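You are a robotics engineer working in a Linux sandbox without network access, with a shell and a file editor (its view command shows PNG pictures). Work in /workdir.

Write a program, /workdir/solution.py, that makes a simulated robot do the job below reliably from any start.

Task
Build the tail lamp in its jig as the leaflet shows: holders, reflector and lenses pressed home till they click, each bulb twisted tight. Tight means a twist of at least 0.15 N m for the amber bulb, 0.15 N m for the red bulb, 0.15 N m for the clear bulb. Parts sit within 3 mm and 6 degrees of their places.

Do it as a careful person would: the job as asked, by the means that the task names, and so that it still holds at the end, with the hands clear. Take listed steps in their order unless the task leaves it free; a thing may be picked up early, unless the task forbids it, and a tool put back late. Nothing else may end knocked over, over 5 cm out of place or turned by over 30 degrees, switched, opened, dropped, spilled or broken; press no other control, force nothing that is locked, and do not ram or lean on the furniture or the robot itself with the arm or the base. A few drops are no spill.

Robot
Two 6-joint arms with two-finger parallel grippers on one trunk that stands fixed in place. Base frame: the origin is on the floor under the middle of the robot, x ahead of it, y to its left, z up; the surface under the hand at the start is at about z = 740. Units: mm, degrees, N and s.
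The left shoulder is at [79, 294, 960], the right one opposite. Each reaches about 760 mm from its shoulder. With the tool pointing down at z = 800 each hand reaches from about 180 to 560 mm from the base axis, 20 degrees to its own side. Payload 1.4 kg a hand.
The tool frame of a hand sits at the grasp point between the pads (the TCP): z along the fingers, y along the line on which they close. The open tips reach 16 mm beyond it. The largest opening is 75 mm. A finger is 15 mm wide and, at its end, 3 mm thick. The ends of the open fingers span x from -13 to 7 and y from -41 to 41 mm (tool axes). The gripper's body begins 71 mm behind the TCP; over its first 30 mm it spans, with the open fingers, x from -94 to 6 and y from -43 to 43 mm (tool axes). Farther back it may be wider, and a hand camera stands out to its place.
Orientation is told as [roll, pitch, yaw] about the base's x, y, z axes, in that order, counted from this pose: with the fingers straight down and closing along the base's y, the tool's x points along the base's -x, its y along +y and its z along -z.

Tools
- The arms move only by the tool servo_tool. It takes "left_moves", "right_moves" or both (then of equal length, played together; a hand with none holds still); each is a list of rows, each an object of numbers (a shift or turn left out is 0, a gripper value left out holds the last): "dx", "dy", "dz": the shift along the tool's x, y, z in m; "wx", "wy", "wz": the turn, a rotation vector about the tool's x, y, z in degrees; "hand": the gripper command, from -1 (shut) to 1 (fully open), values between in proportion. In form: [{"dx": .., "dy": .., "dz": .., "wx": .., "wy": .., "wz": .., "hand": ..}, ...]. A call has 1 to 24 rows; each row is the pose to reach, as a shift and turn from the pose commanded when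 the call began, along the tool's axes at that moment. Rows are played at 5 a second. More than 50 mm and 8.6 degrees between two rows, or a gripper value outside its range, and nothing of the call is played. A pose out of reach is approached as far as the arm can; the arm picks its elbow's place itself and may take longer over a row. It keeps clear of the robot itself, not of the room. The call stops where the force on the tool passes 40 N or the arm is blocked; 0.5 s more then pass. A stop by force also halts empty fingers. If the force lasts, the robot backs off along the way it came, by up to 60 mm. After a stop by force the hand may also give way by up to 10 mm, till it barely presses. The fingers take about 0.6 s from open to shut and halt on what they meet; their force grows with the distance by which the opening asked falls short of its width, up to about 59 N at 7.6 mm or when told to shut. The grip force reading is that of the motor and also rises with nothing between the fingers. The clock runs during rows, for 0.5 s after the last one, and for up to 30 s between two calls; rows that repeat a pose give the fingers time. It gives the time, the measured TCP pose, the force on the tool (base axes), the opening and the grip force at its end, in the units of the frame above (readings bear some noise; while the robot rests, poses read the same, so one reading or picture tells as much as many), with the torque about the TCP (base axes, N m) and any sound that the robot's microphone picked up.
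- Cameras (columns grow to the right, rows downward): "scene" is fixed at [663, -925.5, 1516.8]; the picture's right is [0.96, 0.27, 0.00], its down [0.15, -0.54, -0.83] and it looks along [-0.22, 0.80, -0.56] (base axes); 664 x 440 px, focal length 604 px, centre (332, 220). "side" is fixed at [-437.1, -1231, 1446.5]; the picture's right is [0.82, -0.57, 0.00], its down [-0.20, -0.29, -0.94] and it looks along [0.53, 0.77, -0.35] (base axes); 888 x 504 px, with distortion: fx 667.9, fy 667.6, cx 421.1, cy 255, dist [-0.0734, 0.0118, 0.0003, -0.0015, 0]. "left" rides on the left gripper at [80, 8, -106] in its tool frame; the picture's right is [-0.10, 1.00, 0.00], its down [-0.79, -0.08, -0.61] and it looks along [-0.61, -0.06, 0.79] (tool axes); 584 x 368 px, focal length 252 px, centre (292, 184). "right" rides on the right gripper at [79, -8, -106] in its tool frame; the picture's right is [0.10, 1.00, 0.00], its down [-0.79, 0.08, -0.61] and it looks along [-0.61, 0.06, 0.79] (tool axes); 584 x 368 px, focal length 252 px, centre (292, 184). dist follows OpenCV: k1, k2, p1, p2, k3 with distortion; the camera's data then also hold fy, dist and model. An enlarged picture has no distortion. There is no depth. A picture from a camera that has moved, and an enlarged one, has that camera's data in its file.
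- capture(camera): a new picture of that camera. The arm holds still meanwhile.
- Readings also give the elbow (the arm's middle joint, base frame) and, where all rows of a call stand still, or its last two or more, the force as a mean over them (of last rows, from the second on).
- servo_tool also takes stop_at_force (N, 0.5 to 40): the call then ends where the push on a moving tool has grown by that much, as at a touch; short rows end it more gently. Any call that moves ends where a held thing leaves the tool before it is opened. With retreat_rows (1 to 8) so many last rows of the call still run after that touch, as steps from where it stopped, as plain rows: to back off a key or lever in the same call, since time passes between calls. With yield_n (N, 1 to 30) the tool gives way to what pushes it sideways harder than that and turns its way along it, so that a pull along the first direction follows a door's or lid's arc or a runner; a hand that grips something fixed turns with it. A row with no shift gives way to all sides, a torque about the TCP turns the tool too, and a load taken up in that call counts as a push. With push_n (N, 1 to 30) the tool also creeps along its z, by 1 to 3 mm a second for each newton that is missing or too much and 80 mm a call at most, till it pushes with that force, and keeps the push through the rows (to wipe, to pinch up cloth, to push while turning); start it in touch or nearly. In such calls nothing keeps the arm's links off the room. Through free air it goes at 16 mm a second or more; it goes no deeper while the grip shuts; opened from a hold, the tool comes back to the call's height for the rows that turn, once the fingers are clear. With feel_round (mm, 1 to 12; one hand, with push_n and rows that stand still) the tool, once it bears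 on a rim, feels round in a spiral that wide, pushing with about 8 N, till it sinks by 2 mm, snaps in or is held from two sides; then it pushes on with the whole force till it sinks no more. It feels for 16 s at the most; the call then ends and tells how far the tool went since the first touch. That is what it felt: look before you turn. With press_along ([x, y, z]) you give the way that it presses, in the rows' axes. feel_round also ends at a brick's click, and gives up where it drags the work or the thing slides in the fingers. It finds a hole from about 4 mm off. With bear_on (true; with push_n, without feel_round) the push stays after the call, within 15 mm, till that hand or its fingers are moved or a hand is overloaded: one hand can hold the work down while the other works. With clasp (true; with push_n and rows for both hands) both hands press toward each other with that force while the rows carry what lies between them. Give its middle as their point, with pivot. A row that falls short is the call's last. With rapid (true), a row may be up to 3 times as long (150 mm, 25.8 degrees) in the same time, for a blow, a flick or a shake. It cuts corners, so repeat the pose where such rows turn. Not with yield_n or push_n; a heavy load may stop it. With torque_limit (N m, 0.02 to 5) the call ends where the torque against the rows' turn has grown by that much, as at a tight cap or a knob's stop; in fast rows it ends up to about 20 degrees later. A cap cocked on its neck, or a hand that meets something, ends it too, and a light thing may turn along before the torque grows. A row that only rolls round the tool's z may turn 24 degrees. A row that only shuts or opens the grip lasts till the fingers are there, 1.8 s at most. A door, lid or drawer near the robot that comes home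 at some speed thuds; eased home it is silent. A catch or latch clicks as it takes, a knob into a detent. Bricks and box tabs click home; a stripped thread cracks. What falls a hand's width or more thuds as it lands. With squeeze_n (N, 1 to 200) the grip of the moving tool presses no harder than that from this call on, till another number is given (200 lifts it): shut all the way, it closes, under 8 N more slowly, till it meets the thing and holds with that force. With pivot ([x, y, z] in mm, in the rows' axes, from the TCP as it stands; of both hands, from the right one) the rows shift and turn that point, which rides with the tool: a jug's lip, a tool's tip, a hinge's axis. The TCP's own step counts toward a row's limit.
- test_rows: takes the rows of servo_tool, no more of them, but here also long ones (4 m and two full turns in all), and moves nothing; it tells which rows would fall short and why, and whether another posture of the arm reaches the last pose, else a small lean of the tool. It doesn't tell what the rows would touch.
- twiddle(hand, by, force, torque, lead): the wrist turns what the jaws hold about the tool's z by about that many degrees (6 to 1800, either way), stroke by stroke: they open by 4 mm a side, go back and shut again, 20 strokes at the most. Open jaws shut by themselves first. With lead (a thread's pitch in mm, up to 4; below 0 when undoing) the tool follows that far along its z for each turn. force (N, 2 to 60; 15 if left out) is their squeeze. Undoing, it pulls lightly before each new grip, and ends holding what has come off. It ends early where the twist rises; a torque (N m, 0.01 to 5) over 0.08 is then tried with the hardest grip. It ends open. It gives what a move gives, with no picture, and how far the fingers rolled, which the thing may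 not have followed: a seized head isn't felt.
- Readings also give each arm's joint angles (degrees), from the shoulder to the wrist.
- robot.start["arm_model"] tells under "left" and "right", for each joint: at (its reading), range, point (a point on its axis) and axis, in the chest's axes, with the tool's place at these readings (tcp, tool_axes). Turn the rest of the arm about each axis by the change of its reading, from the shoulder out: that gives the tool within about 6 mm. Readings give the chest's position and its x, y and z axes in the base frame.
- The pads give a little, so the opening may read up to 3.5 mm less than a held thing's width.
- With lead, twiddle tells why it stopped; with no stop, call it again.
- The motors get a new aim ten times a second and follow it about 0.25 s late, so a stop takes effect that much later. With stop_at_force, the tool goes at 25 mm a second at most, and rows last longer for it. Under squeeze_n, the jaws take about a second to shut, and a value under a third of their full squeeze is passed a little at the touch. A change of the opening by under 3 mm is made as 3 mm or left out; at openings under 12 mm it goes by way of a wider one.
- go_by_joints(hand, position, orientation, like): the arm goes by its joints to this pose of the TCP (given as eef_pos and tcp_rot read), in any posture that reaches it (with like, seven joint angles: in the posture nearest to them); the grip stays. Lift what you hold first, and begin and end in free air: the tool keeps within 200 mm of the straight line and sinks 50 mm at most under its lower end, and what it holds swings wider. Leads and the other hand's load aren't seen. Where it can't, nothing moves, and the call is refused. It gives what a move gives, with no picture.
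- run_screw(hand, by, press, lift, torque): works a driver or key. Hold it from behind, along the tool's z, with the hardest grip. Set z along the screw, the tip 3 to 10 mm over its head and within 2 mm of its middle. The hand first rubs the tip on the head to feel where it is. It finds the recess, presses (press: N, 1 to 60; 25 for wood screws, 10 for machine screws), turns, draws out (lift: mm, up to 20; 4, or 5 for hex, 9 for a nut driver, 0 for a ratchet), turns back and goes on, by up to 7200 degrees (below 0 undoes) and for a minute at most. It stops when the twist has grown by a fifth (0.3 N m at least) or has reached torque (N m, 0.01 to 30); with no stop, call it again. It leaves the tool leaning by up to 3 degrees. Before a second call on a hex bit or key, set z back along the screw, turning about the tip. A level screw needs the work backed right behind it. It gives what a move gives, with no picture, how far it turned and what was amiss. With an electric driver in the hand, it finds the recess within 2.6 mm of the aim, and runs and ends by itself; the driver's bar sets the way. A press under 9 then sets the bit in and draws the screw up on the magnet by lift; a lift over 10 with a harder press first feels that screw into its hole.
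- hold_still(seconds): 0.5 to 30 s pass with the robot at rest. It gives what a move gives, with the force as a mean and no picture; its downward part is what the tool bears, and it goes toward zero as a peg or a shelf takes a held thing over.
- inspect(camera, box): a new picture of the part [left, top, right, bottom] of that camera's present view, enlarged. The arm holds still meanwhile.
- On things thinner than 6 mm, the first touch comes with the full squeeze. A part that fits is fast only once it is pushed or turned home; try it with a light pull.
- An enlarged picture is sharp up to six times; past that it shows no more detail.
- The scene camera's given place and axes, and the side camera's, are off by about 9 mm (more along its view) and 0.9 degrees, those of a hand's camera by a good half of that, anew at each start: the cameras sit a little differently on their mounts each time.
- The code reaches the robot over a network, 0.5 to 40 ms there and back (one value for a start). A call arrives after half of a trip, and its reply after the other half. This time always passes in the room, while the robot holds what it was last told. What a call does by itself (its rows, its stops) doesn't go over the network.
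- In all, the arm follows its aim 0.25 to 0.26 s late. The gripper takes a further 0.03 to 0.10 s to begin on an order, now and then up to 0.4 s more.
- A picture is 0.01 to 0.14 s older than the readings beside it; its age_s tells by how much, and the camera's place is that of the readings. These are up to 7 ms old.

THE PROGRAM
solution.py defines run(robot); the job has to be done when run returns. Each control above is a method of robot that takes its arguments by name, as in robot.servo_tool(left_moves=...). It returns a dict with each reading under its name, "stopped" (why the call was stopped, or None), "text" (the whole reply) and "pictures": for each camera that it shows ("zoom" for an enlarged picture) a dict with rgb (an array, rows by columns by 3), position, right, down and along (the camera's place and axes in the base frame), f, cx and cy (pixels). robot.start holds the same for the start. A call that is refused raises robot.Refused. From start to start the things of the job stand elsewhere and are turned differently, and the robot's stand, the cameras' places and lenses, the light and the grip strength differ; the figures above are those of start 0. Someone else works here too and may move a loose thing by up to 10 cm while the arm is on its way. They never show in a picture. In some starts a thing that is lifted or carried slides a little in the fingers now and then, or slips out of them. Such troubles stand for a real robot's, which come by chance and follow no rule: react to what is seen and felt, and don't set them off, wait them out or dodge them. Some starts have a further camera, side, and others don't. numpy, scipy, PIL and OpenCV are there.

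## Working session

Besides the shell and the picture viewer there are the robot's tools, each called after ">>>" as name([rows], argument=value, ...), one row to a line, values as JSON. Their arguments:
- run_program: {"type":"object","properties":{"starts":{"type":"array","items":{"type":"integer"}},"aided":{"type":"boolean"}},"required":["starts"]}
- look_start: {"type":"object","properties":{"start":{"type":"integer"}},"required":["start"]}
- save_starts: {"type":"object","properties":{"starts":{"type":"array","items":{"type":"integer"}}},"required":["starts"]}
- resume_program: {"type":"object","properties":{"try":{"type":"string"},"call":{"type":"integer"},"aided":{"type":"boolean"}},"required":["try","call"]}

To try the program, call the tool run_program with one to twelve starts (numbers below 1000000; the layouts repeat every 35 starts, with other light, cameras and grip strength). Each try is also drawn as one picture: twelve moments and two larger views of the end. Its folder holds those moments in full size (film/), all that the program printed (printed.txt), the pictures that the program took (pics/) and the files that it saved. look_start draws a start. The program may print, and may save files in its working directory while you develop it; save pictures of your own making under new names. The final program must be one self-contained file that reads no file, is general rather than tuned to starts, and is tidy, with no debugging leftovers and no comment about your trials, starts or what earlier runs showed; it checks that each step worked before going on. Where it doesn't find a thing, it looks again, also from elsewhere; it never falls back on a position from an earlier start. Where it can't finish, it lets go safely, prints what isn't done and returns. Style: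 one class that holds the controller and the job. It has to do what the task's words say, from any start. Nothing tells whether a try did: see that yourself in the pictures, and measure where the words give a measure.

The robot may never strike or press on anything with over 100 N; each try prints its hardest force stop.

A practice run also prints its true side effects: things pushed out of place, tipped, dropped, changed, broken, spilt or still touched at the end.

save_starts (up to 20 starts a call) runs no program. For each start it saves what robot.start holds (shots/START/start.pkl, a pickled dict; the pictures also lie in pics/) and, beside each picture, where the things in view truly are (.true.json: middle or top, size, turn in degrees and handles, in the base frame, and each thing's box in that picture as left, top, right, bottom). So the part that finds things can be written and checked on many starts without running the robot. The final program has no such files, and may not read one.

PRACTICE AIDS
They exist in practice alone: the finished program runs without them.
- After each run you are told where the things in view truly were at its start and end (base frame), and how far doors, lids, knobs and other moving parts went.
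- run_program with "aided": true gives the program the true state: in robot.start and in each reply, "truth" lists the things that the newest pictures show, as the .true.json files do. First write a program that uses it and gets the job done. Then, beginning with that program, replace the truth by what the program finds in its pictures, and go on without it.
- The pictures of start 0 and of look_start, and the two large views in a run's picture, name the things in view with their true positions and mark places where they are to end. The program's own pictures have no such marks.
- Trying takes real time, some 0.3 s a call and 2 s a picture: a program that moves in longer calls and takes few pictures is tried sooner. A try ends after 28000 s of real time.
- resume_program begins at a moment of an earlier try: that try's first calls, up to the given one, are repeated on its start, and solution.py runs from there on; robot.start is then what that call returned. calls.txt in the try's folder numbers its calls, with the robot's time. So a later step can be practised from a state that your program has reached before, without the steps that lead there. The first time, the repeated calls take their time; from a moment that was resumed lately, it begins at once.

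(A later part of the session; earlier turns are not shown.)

```bash
cd /workdir; ls -la . src dev runs; cat src/10_geometry.py
```

```text
.:
total 36
drwxr-xr-x  8 agent agent 4096 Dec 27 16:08 .
drwxr-xr-x 22 root  root  4096 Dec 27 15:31 ..
drwxr-xr-x  3 agent agent 4096 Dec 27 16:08 dev
drwxr-xr-x  2 agent agent 4096 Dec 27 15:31 pics
drwxr-xr-x  6 agent agent 4096 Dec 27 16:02 runs
drwxr-xr-x 37 agent agent 4096 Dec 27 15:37 shots
-rw-r--r--  1 agent agent 1894 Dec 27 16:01 solution.py
drwxr-xr-x  2 agent agent 4096 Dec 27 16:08 src
drwxr-xr-x  3 agent agent 4096 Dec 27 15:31 start0

dev:
total 56
drwxr-xr-x 3 agent agent 4096 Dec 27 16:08 .
drwxr-xr-x 8 agent agent 4096 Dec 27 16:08 ..
drwxr-xr-x 2 agent agent 4096 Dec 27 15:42 __pycache__
-rw-r--r-- 1 agent agent  131 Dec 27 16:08 build.py
-rw-r--r-- 1 agent agent  417 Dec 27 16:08 colstat.py
-rw-r--r-- 1 agent agent 2797 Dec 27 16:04 fingercal.py
-rw-r--r-- 1 agent agent 5876 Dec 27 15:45 geo.py
-rw-r--r-- 1 agent agent 3180 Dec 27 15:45 jigcal.py
-rw-r--r-- 1 agent agent 4241 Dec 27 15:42 kin.py
-rw-r--r-- 1 agent agent  620 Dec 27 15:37 list.py
-rw-r--r-- 1 agent agent 1063 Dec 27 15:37 mont.py
-rw-r--r-- 1 agent agent 4074 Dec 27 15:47 partcal.py

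runs:
total 24
drwxr-xr-x 6 agent agent 4096 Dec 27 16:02 .
drwxr-xr-x 8 agent agent 4096 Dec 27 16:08 ..
drwxr-xr-x 4 agent agent 4096 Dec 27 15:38 003_start0
drwxr-xr-x 4 agent agent 4096 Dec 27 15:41 004_start12
drwxr-xr-x 4 agent agent 4096 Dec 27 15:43 005_start0
drwxr-xr-x 4 agent agent 4096 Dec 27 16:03 006_start12

src:
total 36
drwxr-xr-x 2 agent agent  4096 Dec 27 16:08 .
drwxr-xr-x 8 agent agent  4096 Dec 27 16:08 ..
-rw-r--r-- 1 agent agent 16164 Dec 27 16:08 10_geometry.py
-rw-r--r-- 1 agent agent  8824 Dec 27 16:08 20_arms.py
"""Builds the tail lamp in its jig: housing, holders, bulbs, reflector, lenses.

Each arm first calibrates itself by looking at the jig.  Parts are found by colour and outline
with the hand cameras, carried with grasps that a small planner picks (by way of the bench where
one grasp will not do), and every step is checked by sound, feel and sight.
Units are mm, degrees and N.  Poses are 4 x 4 matrices in the robot's base frame.
"""
from types import SimpleNamespace as Record

import cv2
import numpy as np
from scipy.ndimage import maximum_filter1d, uniform_filter1d
from scipy.optimize import least_squares
from scipy.spatial import ConvexHull
from scipy.spatial.transform import Rotation

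inv, norm = np.linalg.inv, np.linalg.norm


# ---------------------------------------------------------------- rigid motions

def pose(place=(0, 0, 0), axes=np.eye(3)):
    place, axes = np.asarray(place, float), np.asarray(axes, float)
    T = np.zeros(np.broadcast_shapes(place.shape[:-1], axes.shape[:-2]) + (4, 4))
    T[..., :3, :3], T[..., :3, 3], T[..., 3, 3] = axes, place, 1
    return T


def shift(x=0, y=0, z=0):
    return pose((x, y, z))


def about(axis, degrees):
    """Rotation matrices about x, y or z (0, 1, 2)."""
    angle = np.radians(degrees)
    R = np.zeros(np.shape(angle) + (3, 3))
    i, j = (axis + 1) % 3, (axis + 2) % 3
    R[..., axis, axis] = 1
    R[..., i, i] = R[..., j, j] = np.cos(angle)
    R[..., j, i], R[..., i, j] = np.sin(angle), -np.sin(angle)
    return R


def turn(axis, degrees):
    return pose(axes=about(axis, degrees))


def step(d):
    """The pose for a shift d[:3] and a rotation vector d[3:]."""
    return pose(d[:3], cv2.Rodrigues(np.radians(np.asarray(d[3:], float)))[0])


def between(A, B):
    """The step that leads from pose A to pose B, in A's axes."""
    D = inv(A) @ B
    return np.r_[D[:3, 3], Rotation.from_matrix(D[:3, :3]).as_rotvec(degrees=True)]


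def carried(T, point=(0, 0, 0)):
    """The matrix that turns a small step of a frame's child T into the same step of the frame."""
    R, (x, y, z) = T[:3, :3], T[:3, 3] - point
    lever = np.radians([[0, -z, y], [z, 0, -x], [-y, x, 0]])
    return np.block([[R, lever @ R], [np.zeros((3, 3)), R]])


def apply(T, points):
    return np.asarray(points, float) @ np.swapaxes(T[..., :3, :3], -1, -2) + (
        T[:3, 3] if T.ndim == 2 else T[..., None, :3, 3])


def unit(v):
    return np.asarray(v, float) / np.maximum(norm(v, axis=-1, keepdims=True), 1e-9)


def angle_between(a, b):
    return np.degrees(np.arccos(np.clip((unit(a) * unit(b)).sum(-1), -1, 1)))


def ramp(value, zero, one):
    return np.clip((value - zero) / (one - zero), 0, 1)


# ---------------------------------------------------------------- shapes
# A shape is a set of convex solids with sample points along their edges.  A row of `edges` holds
# the point, the tangent, the normals of both faces, the outward direction, the colour step that
# is expected toward the inside (zero: any) and 0, 1 or 2 for outline only, crease or paint.

ANY, BRIGHT, DARK = (0, 0, 0), (.33, .33, .33), (-.33, -.33, -.33)
CUE = {"green": (-.7, 1, -.3), "blue": (-.7, -.2, .9), "yellow": (.45, .45, -.9),
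       "amber": (.8, 0, -.8), "red": (.8, -.5, -.3), "clear": (-1, -.2, 1.3), "white": BRIGHT}


def ring(radius, z, x=0, y=0, n=40):
    a = np.arange(n) * 2 * np.pi / n
    return np.c_[x + radius * np.cos(a), y + radius * np.sin(a), np.full(n, z)]


def rect(half_x, half_y, z, x=0, y=0, radius=0):
    corners = []
    for k, (sx, sy) in enumerate(((1, 1), (-1, 1), (-1, -1), (1, -1))):
        for a in np.radians(90 * k + np.array([0, 30, 60, 90] if radius else [0])):
            corners.append((x + sx * (half_x - radius) + radius * np.cos(a),
                            y + sy * (half_y - radius) + radius * np.sin(a), z))
    return np.array(corners)


def edge_rows(a, b, gap, normals, outward, cue, kind):
    n = max(1, round(norm(b - a) / gap))
    points = a + (b - a) * (np.arange(n)[:, None] + .5) / n
    return np.c_[points, np.tile(np.r_[unit(b - a), normals, outward, cue, kind], (n, 1))]


def solid(outlines, colour=None, cue=ANY, creases=False, gap=2.):
    corners = np.vstack(outlines)
    hull = ConvexHull(corners)
    normals, rows = hull.equations[:, :3], []
    for f, neighbours in enumerate(hull.neighbors):
        for k, g in enumerate(neighbours):
            flat = normals[f] @ normals[g]
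            if g > f and flat < .9998:
                a, b = corners[np.delete(hull.simplices[f], k)]
                rows.append(edge_rows(a, b, gap, np.r_[normals[f], normals[g]],
                                      unit(normals[f] + normals[g]), cue, creases and flat < .85))
    body = Record(corners=corners, planes=np.unique(hull.equations.round(4), axis=0), colour=colour)
    return Record(edges=np.vstack(rows), solids=[body], patches=[body])


def paint(outline, colour=None, cue=ANY, gap=2., up=(0, 0, 1)):
    rows = [edge_rows(a, b, gap, np.r_[up, up], np.cross(unit(b - a), (0, 0, 1)), cue, 2)
            for a, b in zip(outline, np.roll(outline, -1, 0))]
    patches = [Record(corners=outline, colour=colour)] if colour else []
    return Record(edges=np.vstack(rows), solids=[], patches=patches)


def join(*shapes):
    return Record(edges=np.vstack([s.edges for s in shapes]),
                  solids=[b for s in shapes for b in s.solids],
                  patches=[b for s in shapes for b in s.patches])


def hidden(eye, points, solids, margin=.3):
    """Which points have one of the solids between them and the eye."""
    out = np.zeros(len(points), bool)
    for body in solids:
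        a = body.planes[:, :3] @ eye + body.planes[:, 3] + margin
        b = points @ body.planes[:, :3].T + body.planes[:, 3] + margin
        t = a / np.where(np.abs(a - b) < 1e-9, 1e-9, a - b)
        enter = np.where((a > 0) & (b <= 0), t, 0).max(1)
        leave = np.where((a <= 0) & (b > 0), t, 1).min(1)
        out |= ~((a > 0) & (b > 0)).any(1) & (enter < leave)
    return out


# Jig and housing share their axes: x runs from the amber end to the reflector, z is up.
BENCH_Z, JIG_TOP, BOARD_TOP = 740., 8., 10.
SOCKET_X = (-86., -24., 38.)
HOLDER_COLOURS, LAMP_COLOURS = ("green", "blue", "yellow"), ("amber", "red", "clear")
DECK, REFLECTOR_X = 17.3, 94.
FLANGE, HOLDER_TOP, GLOBE_Z, GLOBE_R, LENS_TOP, REFLECTOR_TOP = 12., 30., 34., 13., 57., 14.


def jig_shape():
    parts = [solid([rect(144.3, 54.7, z) for z in (0, -7.6)], "brown", DARK, gap=5)]
    profile = ((0, 0), (6.6, 0), (10.7, 1.5))
    for a in (-1, 1):
        parts.append(solid([rect(4.05 - c, 20.1, z, a * (122.85 + c)) for z, c in profile], "pale", BRIGHT, True))
        for b in (-1, 1):
            parts.append(solid([rect(12.05, 4.05 - c, z, a * 100.05, b * (33.75 + c)) for z, c in profile],
                               "pale", BRIGHT, True))
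            parts.append(solid([ring(3.9, z, a * 136.05, b * 46.05, 12) for z in (0, 1.3)], "pale", BRIGHT))
    for x, colour in zip(SOCKET_X, ("amber", "red", "white")):
        parts.append(paint(rect(18.2, 4.7, 0, x - .1, -46.5), colour, CUE[colour]))
    return join(*parts)


def housing_shape():
    parts = [solid([rect(117.8, 28.8, z) for z in (0, DECK - .3)], "black", DARK, gap=3)]
    for x, colour in zip(SOCKET_X, HOLDER_COLOURS):
        parts.append(paint(ring(19.9, DECK, x), colour, CUE[colour]))
        parts.append(paint(ring(16.75, DECK, x), "black", -np.array(CUE[colour])))
        wall = np.vstack([rect(1.7, 21.2, DECK, 22.7), rect(.95, 21.2, 23, 21.95)])
        parts += [solid([wall @ about(2, 90 * k).T + (x, 0, 0)], gap=4) for k in range(4)]
    for s in (-1, 1):
        parts.append(solid([rect(.8, 26.6, z, REFLECTOR_X + s * 17.7) for z in (DECK, 21.1)], gap=4))
        parts.append(solid([rect(16.9, .8, z, REFLECTOR_X, s * 25.8) for z in (DECK, 21.1)], gap=4))
    return join(*parts)


def holder_shape(colour):
    cue = CUE[colour]
    return join(solid([ring(11.1, 0), ring(12.82, 1.55), ring(12.82, FLANGE)], colour, cue, gap=1),
                solid([ring(16, FLANGE), ring(16, FLANGE + 2.5)], colour, cue, gap=1),
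                solid([ring(12.82, FLANGE + 2.5), ring(12.82, HOLDER_TOP)], colour, cue, True, 1),
                paint(ring(7.8, HOLDER_TOP - 1), "bore", gap=1))


def bulb_shape(colour):
    globe = [ring(GLOBE_R * np.cos(a), GLOBE_Z + GLOBE_R * np.sin(a), n=32)
             for a in np.radians(np.arange(-30, 90, 12))]
    return join(solid([ring(5.5, 0), ring(7.5, 2), ring(7.5, 18)], "metal", gap=1),
                solid([ring(7.3, 18)] + globe, colour, CUE[colour], gap=1))


def lens_shape(colour):
    return solid([rect(28, 28, 0, radius=4.7), rect(28, 28, 55, radius=4.7), rect(26.1, 26.1, 56.9, radius=4.7)],
                 colour, CUE[colour], gap=1.5)


def reflector_shape():
    return join(solid([rect(15, 23, z) for z in (0, 9)], "black", DARK, gap=1),
                solid([rect(15, 23, z) for z in (9, REFLECTOR_TOP)], "red", CUE["red"], gap=1))


def board_shape():
    sockets = [solid([ring(13, z, 30, y, 24) for z in (BOARD_TOP, 22)], "pale", BRIGHT) for y in (-60, 0, 60)]
    return join(solid([rect(65, 95, z) for z in (0, BOARD_TOP)], "wood", (.6, 0, -.8), gap=5), *sockets)


def leaflet_shape():
    """The leaning card; its origin is the middle of its lower edge."""
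    return solid([rect(210, 1, 0), rect(210, 1, 265, 0, 186)], "white", (0, 0, .7), gap=8)


def finger_shape(width):
    """The fingers as the hand's own camera sees them, in the tool's axes."""
    sections = ((16, -4.2, 6.1, 2.95), (1.1, -17.9, 5.7, 5.85), (-11, -27, 5.8, 8), (-45, -55, 5.4, 22.5))
    parts = []
    for s in (-1, 1):
        for pair in zip(sections, sections[1:]):
            parts.append(solid([[(back, s * width / 2, z), (front, s * width / 2, z),
                                 (front, s * (width / 2 + thick), z),
                                 (max(back, front - 12), s * (width / 2 + thick), z)]
                                for z, back, front, thick in pair], cue=DARK, gap=1))
    shape = join(*parts)
    E = shape.edges
    lengthwise, outer = np.abs(E[:, 5]) > .2, np.abs(E[:, 1]) > width / 2 + 1
    shape.edges = E[(lengthwise & outer) | (E[:, 2] > 15)]
    return shape


# ---------------------------------------------------------------- the arms

SIDE = {"left": 1, "right": -1}
DOWN = np.diag([-1., 1, -1])
UPPER_ARM, FOREARM, WRIST_DROP, WRIST_TO_TCP = 264., np.array([245., 0, 60]), 74., np.array([44., 0, 166.3])
JOINT_LOW = np.array([-100., -60, 24, -88, 2, -118])
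JOINT_HIGH = np.array([100., 118, 160, 88, 178, 118])
FULL_OPEN = 75.


def camera_mount(hand):
    s = SIDE[hand]
    axes = Rotation.from_matrix([[-.0975 * s, -.787, -.6092], [.9952, -.077 * s, -.0597 * s], [0, -.6121, .7908]])
    return pose((79.45, 7.8 * s, -107.2), axes.as_matrix())


def hand_points(width):
    """Points on the outside of the fingers, the gripper and its camera, in the tool's axes."""
    points = []
    for z, back, thick in ((16, -5, 3), (9, -13, 4.5), (0, -22, 6), (-11, -35, 8), (-23, -52, 14),
                           (-35, -70, 20), (-47, -86, 25), (-60, -94, 26)):
        for x in np.linspace(back, 7, int((7 - back) / 13) + 2):
            points += [(x, s * (width / 2 + y), z) for s in (-1, 1) for y in (0, thick)]
    points += [(x, y, -72) for x in (-94, -60, -28, 6) for y in np.linspace(-56, 56, 8)]
    points += [(x, y, -100) for x in (-94, 6) for y in (-45, -15, 15, 45)]
    points += [(x, 0, -110) for x in (25, 40, 55)]
    cube = np.array([(x, y, z) for x in (-15, 15) for y in (-22, 0, 22) for z in (-15, 15)])
    return np.vstack([points, cube @ about(1, -37).T + (88, 0, -118)])


# ---------------------------------------------------------------- pictures

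def project(view, points):
    """Pixels of points that are given in the camera's axes."""
    return points[..., :2] / np.maximum(points[..., 2:], 1) * view.f + view.centre


def pixels(view, T, points):
    return project(view, apply(inv(view.T) @ T, points))


def on_plane(view, pixel, z):
    ray = view.T[:3, :3] @ np.r_[(np.asarray(pixel) - view.centre) / view.f, 1]
    return view.T[:3, 3] + ray * (z - view.T[2, 3]) / min(ray[2], -1e-3)


def fill(image, outline, value=1):
    hull = cv2.convexHull((np.clip(outline, -4000, 4000) * 8).astype(np.int32))
    cv2.fillConvexPoly(image, hull, value, cv2.LINE_8, 3)


def visible_edges(view, shape, T, mask):
    """The shape's edge samples that show when it lies at T in the camera's axes."""
    E, eye = shape.edges, inv(T)[:3, 3]
    sight = unit(eye - E[:, :3])
    facing1, facing2 = (sight * E[:, 6:9]).sum(1), (sight * E[:, 9:12]).sum(1)
    outline = (facing1 > 0) != (facing2 > 0)
    keep = outline | ((np.minimum(facing1, facing2) > .12) & (E[:, 18] > 0))
    E, outline = E[keep], outline[keep]
    X = apply(T, E[:, :3])
    u = project(view, X)
    keep = (X[:, 2] > 30) & (u > 3).all(1) & (u < view.size - 4).all(1)
    column, row = u[keep].round().astype(int).T
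    keep[keep] = ~mask[row, column]
    keep[keep] = ~hidden(eye, E[keep, :3], shape.solids)
    E, X, u, outline = E[keep], X[keep], u[keep], outline[keep]
    tangent = project(view, X + E[:, 3:6] @ T[:3, :3].T * .1) - u
    outward = project(view, X + E[:, 12:15] @ T[:3, :3].T * .1) - u
    normal = unit(tangent[:, ::-1] * (1, -1))
    normal *= np.where((normal * outward).sum(1) < 0, -1, 1)[:, None]
    return E[:, :3], u, normal, E[:, 15:18] * (outline | (E[:, 18] > 1))[:, None]


def nearest_edges(view, u, normal, cue, reach):
    """How far along each normal the picture has a fitting edge, and how strong it is."""
    s = np.arange(-reach - 2, reach + 2.01)
    line = u[:, None] + s[None, :, None] * normal[:, None]
    across = (normal[:, ::-1] * (1, -1))[:, None]
    profile = sum(cv2.remap(view.smooth, (line + k * across).astype(np.float32), None, cv2.INTER_LINEAR,
                            borderMode=cv2.BORDER_REPLICATE) for k in (-1.2, 0, 1.2)) / 3
    slope = (profile[:, :-2] - profile[:, 2:]) / 2
    r = np.where(cue.any(1)[:, None], (slope * cue[:, None]).sum(2), np.sqrt((slope ** 2).mean(2)))
    peak = (r[:, 1:-1] >= r[:, :-2]) & (r[:, 1:-1] > r[:, 2:])
    merit = peak * np.sqrt(np.maximum(r[:, 1:-1], 0)) * np.exp(-.5 * (s[2:-2] / reach) ** 2)
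    k, j = merit.argmax(1) + 1, np.arange(len(u))
    a, b, c = r[j, k - 1], r[j, k], r[j, k + 1]
    offset = s[k + 1] + np.clip(.5 * (a - c) / np.minimum(a - 2 * b + c, -1e-6), -.5, .5)
    return offset, b * (merit.max(1) > 0)


def fit_edges(view, shape, T, cov, reach, mask, start=None):
    """Moves a shape, expected at T with covariance cov, onto the picture's edges.

    Gives its pose, the picture's information about it and the share of its edges that were found."""
    expected = inv(view.T) @ T
    T, stiffness = expected if start is None else inv(view.T) @ start, inv(cov)
    finest = 2 + view.f / 700
    for reach in np.geomspace(max(reach, finest), finest, 5).round().astype(int):
        X, u, normal, cue = visible_edges(view, shape, T, mask)
        if len(X) < 15:
            return None
        offset, strength = nearest_edges(view, u, normal, cue, reach)
        target, trust = u + offset[:, None] * normal, ramp(strength, .7, 3.5)
        # Neighbouring samples share their errors, so many of them count as no more than sixty.
        share = min(1., 60 / len(X)) / (.3 + view.f / 2500) ** 2
        for scale in reach / np.array([1.5, 2, 2.5, 2.5]):
            Y = apply(T, X)
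            miss = ((target - project(view, Y)) * normal).sum(1)
            g = np.c_[normal, -(normal * Y[:, :2]).sum(1) / Y[:, 2]] / Y[:, 2:] * view.f @ T[:3, :3]
            J = np.c_[g, np.radians(np.cross(X, g))]
            weight = share * trust / (1 + (miss / scale) ** 2) ** 2
            information = J.T @ (J * weight[:, None])
            T = T @ step(np.linalg.solve(information + stiffness,
                                         J.T @ (weight * miss) + stiffness @ between(T, expected)))
    found = (np.abs(miss) < finest * .55) & (trust > .15)
    return Record(T=view.T @ T, information=information, found=found.mean(), count=len(X), points=X, hits=found)
```

```bash
cd /workdir; cat src/20_arms.py; cat dev/build.py; cat solution.py
```

```text
class TailLampJob:
    """The controller of both arms and the job."""

    def __init__(self, robot):
        self.robot, self.reading = robot, robot.start
        chest = np.array(robot.start["chest position"], float)
        self.shoulder = {h: chest + np.r_[robot.start["arm_model"][h]["point"][0][:2], 0] for h in SIDE}
        self.joint_offset = {h: np.zeros(6) for h in SIDE}
        self.mount = {h: camera_mount(h) for h in SIDE}
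        self.commanded = {h: self.read_pose(h) for h in SIDE}
        self.tint = {h: np.ones(3) for h in SIDE}
        self.held = {h: None for h in SIDE}
        self.heard = []
        self.things = self.list_things()
        self.jig = self.things["jig"]

    # ------------------------------------------------------------ kinematics

    def links(self, hand, q):
        """The tool's pose, the elbow, the forearm's end and the wrist's axes at joint angles q."""
        s = SIDE[hand]
        swing = about(2, -s * q[..., 0])
        upper = swing @ about(1, q[..., 1])
        fore = upper @ about(1, q[..., 2] - 90)
        wrist = fore @ about(1, q[..., 3] - 90)
        axes = wrist @ about(0, s * (q[..., 4] - 90)) @ about(2, s * q[..., 5]) @ DOWN
        elbow = self.shoulder[hand] + 20 * swing[..., 0] + UPPER_ARM * upper[..., 2]
        end = elbow + fore @ FOREARM
        return pose(end - WRIST_DROP * wrist[..., 2] + axes @ WRIST_TO_TCP, axes), elbow, end, wrist

    def joints_for(self, hand, T):
        """The joint angles for tool poses T; an elbow angle of about 14 tells that it is too far."""
        s, axes = SIDE[hand], T[..., :3, :3]
        centre = T[..., :3, 3] - axes @ WRIST_TO_TCP - self.shoulder[hand]
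        swing = np.degrees(np.arctan2(centre[..., 1], centre[..., 0]))
        M = about(2, -swing) @ axes @ DOWN
        pitch = np.arctan2(M[..., 0, 2], M[..., 2, 2])
        out = norm(centre[..., :2], axis=-1) - 20 + WRIST_DROP * np.sin(pitch)
        up = centre[..., 2] + WRIST_DROP * np.cos(pitch)
        span, fore = np.hypot(out, up), norm(FOREARM)
        lean = np.arccos(np.clip((UPPER_ARM ** 2 + span ** 2 - fore ** 2) / (2 * UPPER_ARM * span), -1, 1))
        bend = np.arccos(np.clip((span ** 2 - UPPER_ARM ** 2 - fore ** 2) / (2 * UPPER_ARM * fore), -1, 1))
        q2 = np.degrees(np.arctan2(out, up) - lean)
        q3 = np.degrees(bend + np.arctan2(FOREARM[2], FOREARM[0]))
        return np.stack([-s * swing, q2, q3, np.degrees(pitch) - q2 - q3 + 180,
                         90 - s * np.degrees(np.arcsin(np.clip(M[..., 1, 2], -1, 1))),
                         s * np.degrees(np.arctan2(M[..., 1, 0], M[..., 1, 1]))], -1)

    def margin(self, hand, T):
        """How many degrees the joints keep from their ends at the true tool poses T."""
        q = self.joints_for(hand, T) - self.joint_offset[hand]
        return np.minimum(q - JOINT_LOW, JOINT_HIGH - q).min(-1)

    def read_pose(self, hand):
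        axes = Rotation.from_euler("xyz", self.reading[hand + "_tcp_rot"], degrees=True).as_matrix()
        return pose(self.reading[hand + "_eef_pos"], axes @ DOWN)

    def true_pose(self, hand, T):
        return self.links(hand, self.joints_for(hand, T) + self.joint_offset[hand])[0]

    def motor_pose(self, hand, T):
        return self.links(hand, self.joints_for(hand, T) - self.joint_offset[hand])[0]

    def tool(self, hand):
        """Where the tool truly is."""
        return self.true_pose(hand, self.read_pose(hand))

    def aim(self, hand):
        """Where the tool has truly been told to be."""
        return self.true_pose(hand, self.commanded[hand])

    def width(self, hand):
        return self.reading[hand + "_width"]

    # ------------------------------------------------------------ moving

    def call(self, name, **arguments):
        reply = getattr(self.robot, name)(**arguments)
        if "clock" in reply:
            self.reading = reply
            self.heard += [line for line in reply["text"].splitlines() if line.startswith("sound")]
        return reply

    def play(self, hand, path, opening=None, rest=0, stride=42., **options):
        """Moves through the true tool poses of a path.  Gives the reason if it was stopped."""
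        poses, last = [], self.commanded[hand]
        for T in path:
            d = between(last, self.motor_pose(hand, T))
            n = max(1, int(np.ceil(max(norm(d[:3]) / stride, norm(d[3:]) / 8))))
            poses += [last @ step(d * k / n) for k in range(1, n + 1)]
            last = poses[-1]
        poses += [last] * rest
        for first in range(0, len(poses), 24):
            rows = []
            for T in poses[first:first + 24]:
                d = between(self.commanded[hand], T) * (.001, .001, .001, 1, 1, 1)
                rows.append(dict(zip(("dx", "dy", "dz", "wx", "wy", "wz"), d.tolist())))
                if opening is not None:
                    rows[-1]["hand"] = float(np.clip(2 * opening / FULL_OPEN - 1, -1, 1))
            reply = self.call("servo_tool", **{hand + "_moves": rows}, **options)
            self.commanded[hand] = T
            if reply["stopped"] or "push_n" in options or "out of reach" in reply["text"]:
                self.commanded[hand] = self.read_pose(hand)
            if reply["stopped"]:
                return reply["stopped"]
        return None

    def joint_path(self, hand, start, goal):
        a, b = self.joints_for(hand, start), self.joints_for(hand, goal)
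        d = between(start, goal)
        n = int(max(np.abs(b - a).max() / 7, norm(d[3:]) / 7, norm(d[:3]) / 34)) + 1
        return self.links(hand, a + (b - a) * np.arange(1, n + 1)[:, None] / n)[0]

    def park(self, hand):
        s = SIDE[hand]
        self.travel(hand, pose(self.shoulder[hand] + (175, 30 * s, 35), DOWN))

    # ------------------------------------------------------------ pictures

    def picture(self, hand, points=None, pad=1.15):
        """A picture from a hand's camera, enlarged to the given points if there are any."""
        shown = self.robot.start["pictures"][hand]
        size = np.array(shown["rgb"].shape[1::-1])
        box = None
        if points is not None:
            whole = Record(f=shown["f"], centre=np.array([shown["cx"], shown["cy"]]))
            u = np.clip(project(whole, apply(inv(self.tool(hand) @ self.mount[hand]), points)), 0, size)
            half = size / 2 * max((np.ptp(u, axis=0) / size).max() * pad, .2)
            if half[0] < .45 * size[0]:
                middle = np.clip((u.min(0) + u.max(0)) / 2, half, size - half)
                box = [int(v) for v in np.r_[middle - half, middle + half].round()]
        if box:
            shot = self.call("inspect", camera=hand, box=box)["pictures"]["zoom"]
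        else:
            shot = self.call("capture", camera=hand)["pictures"][hand]
        return self.make_view(hand, shot, self.width(hand))

    def make_view(self, hand, shot, width):
        axes = Rotation.from_matrix(np.array([shot["right"], shot["down"], shot["along"]]).T).as_matrix()
        rgb = np.asarray(shot["rgb"])
        view = Record(hand=hand, rgb=rgb, f=shot["f"], centre=np.array([shot["cx"], shot["cy"]]) - .5,
                      size=np.array(rgb.shape[1::-1]), width=width, colours={},
                      smooth=cv2.GaussianBlur(rgb.astype(np.float32), (0, 0), .6 + shot["f"] / 2000),
                      joints=self.joints_for(hand, pose(shot["position"], axes) @ inv(camera_mount(hand))))
        self.place_view(view)
        return view

    def place_view(self, view):
        """Sets a view's camera pose and the mask of the hand itself from the present calibration."""
        view.T = self.links(view.hand, view.joints + self.joint_offset[view.hand])[0] @ self.mount[view.hand]
        mask, to_camera = np.zeros(view.size[::-1], np.uint8), inv(self.mount[view.hand])
        sections = ((16.5, -5, 3.2), (1, -19, 6.2), (-11, -30, 8.5), (-45, -70, 23.5), (-66, -90, 25))
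        for s in (-1, 1):
            for pair in zip(sections, sections[1:]):
                corners = [(x, s * (view.width / 2 + y), z) for z, back, thick in pair
                           for x, y in ((back, 0), (6.5, 0), (6.5, thick))]
                fill(mask, project(view, apply(to_camera, corners)))
        fill(mask, project(view, apply(to_camera, np.vstack([rect(50, 63, z, -43) for z in (-62, -100)]))))
        grow = 2 * int(1.5 + view.f / 250) + 1
        view.mask = cv2.dilate(mask, np.ones((grow, grow), np.uint8)) > 0

    def viewpoint(self, hand, point, distance, yaw, pitch, roll=0, raised=16):
        """The tool pose that puts a point so many degrees above the middle of the picture."""
        axes = about(2, yaw) @ about(1, pitch) @ about(0, roll) @ DOWN
        sight = self.mount[hand] @ turn(0, raised) @ (0, 0, distance, 1)
        return pose(point - axes @ sight[:3], axes)
import glob
src=''.join(open(f).read() for f in sorted(glob.glob('/workdir/src/*.py')))
open('/workdir/dev/job.py','w').write(src)
import sys,os
sys.path.insert(0,'/workdir/dev')
from kin import *
def run(robot):
    a=A(robot); h='left'
    a.go('right',[280,-400,950],rpy([0,0,0]))
    travel(a,h,np.array([440,20,830.]),rpy([0,0,-30]))
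    q0=ik(h,*a.cmd[h]); print('tri',len(a.log))
    amp=np.array([.6,1.2,1.2,3,3,4.5])
    for t in list(np.arange(0,1,.1))+list(np.arange(1,-1,-.1))+list(np.arange(-1,.61,.1)):
        a.go(h,*fk(h,q0+amp*t))
    print('press',len(a.log))
    a.go(h,[440,10,785],rpy([0,0,-30]),hand=-1,hold=4)
    for z in range(780,715,-3):
        r=a.go(h,[440,10,z],hold=1)
        if r['stopped'] or abs(r['left_wrist_force'][2])>30: break
    a.call('capture',camera=h)
    a.go(h,[440,10,800]); print('stop',len(a.log))
    r=a.go(h,[440,10,740],stop_at_force=5); print(r['stopped'])
    r=a.call('servo_tool',left_moves=[{}]*10,push_n=20); print(r['text'][:400])
    a.call('servo_tool',left_moves=[{'dz':-.03},{'dz':-.06}])
    r=a.call('go_by_joints',hand=h,position=[380,330,900],orientation=[0,0,0]); print(r['text'][:150],r['stopped']); a.cmd[h]=(np.array([380,330,900.]),rpy([0,0,0]))
    print('fingers',len(a.log))
    a.go(h,[300,330,900],rpy([0,20,0]))
    for g in(1,.5,0,-.5,-1):
        r=a.go(h,*a.cmd[h],hand=g,hold=4); print(g,r['left_width'],r['left_grip_force'],len(a.log)); a.call('capture',camera=h); a.call('inspect',camera=h,box=[190,120,394,250])
    a.go(h,[380,100,930],rpy([0,0,0]),hand=1,hold=2)
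    for y in(0,-90,60):
        travel(a,h,np.array([380,100,930.]),rpy([0,0,y])); a.call('capture',camera='side'); a.call('capture',camera='scene')
        for c in('side','scene'):
            k=robot.start['pictures'][c]; v=np.array([k['right'],k['down'],k['along']])@([380,100,1020]-k['position']); u=v[:2]/v[2]*k['f']+[k['cx'],k['cy']]; s=170/v[2]*k['f']
            a.call('inspect',camera=c,box=[int(max(0,x)) for x in(u[0]-s,u[1]-s,u[0]+s,u[1]+s)])
    a.save()
```

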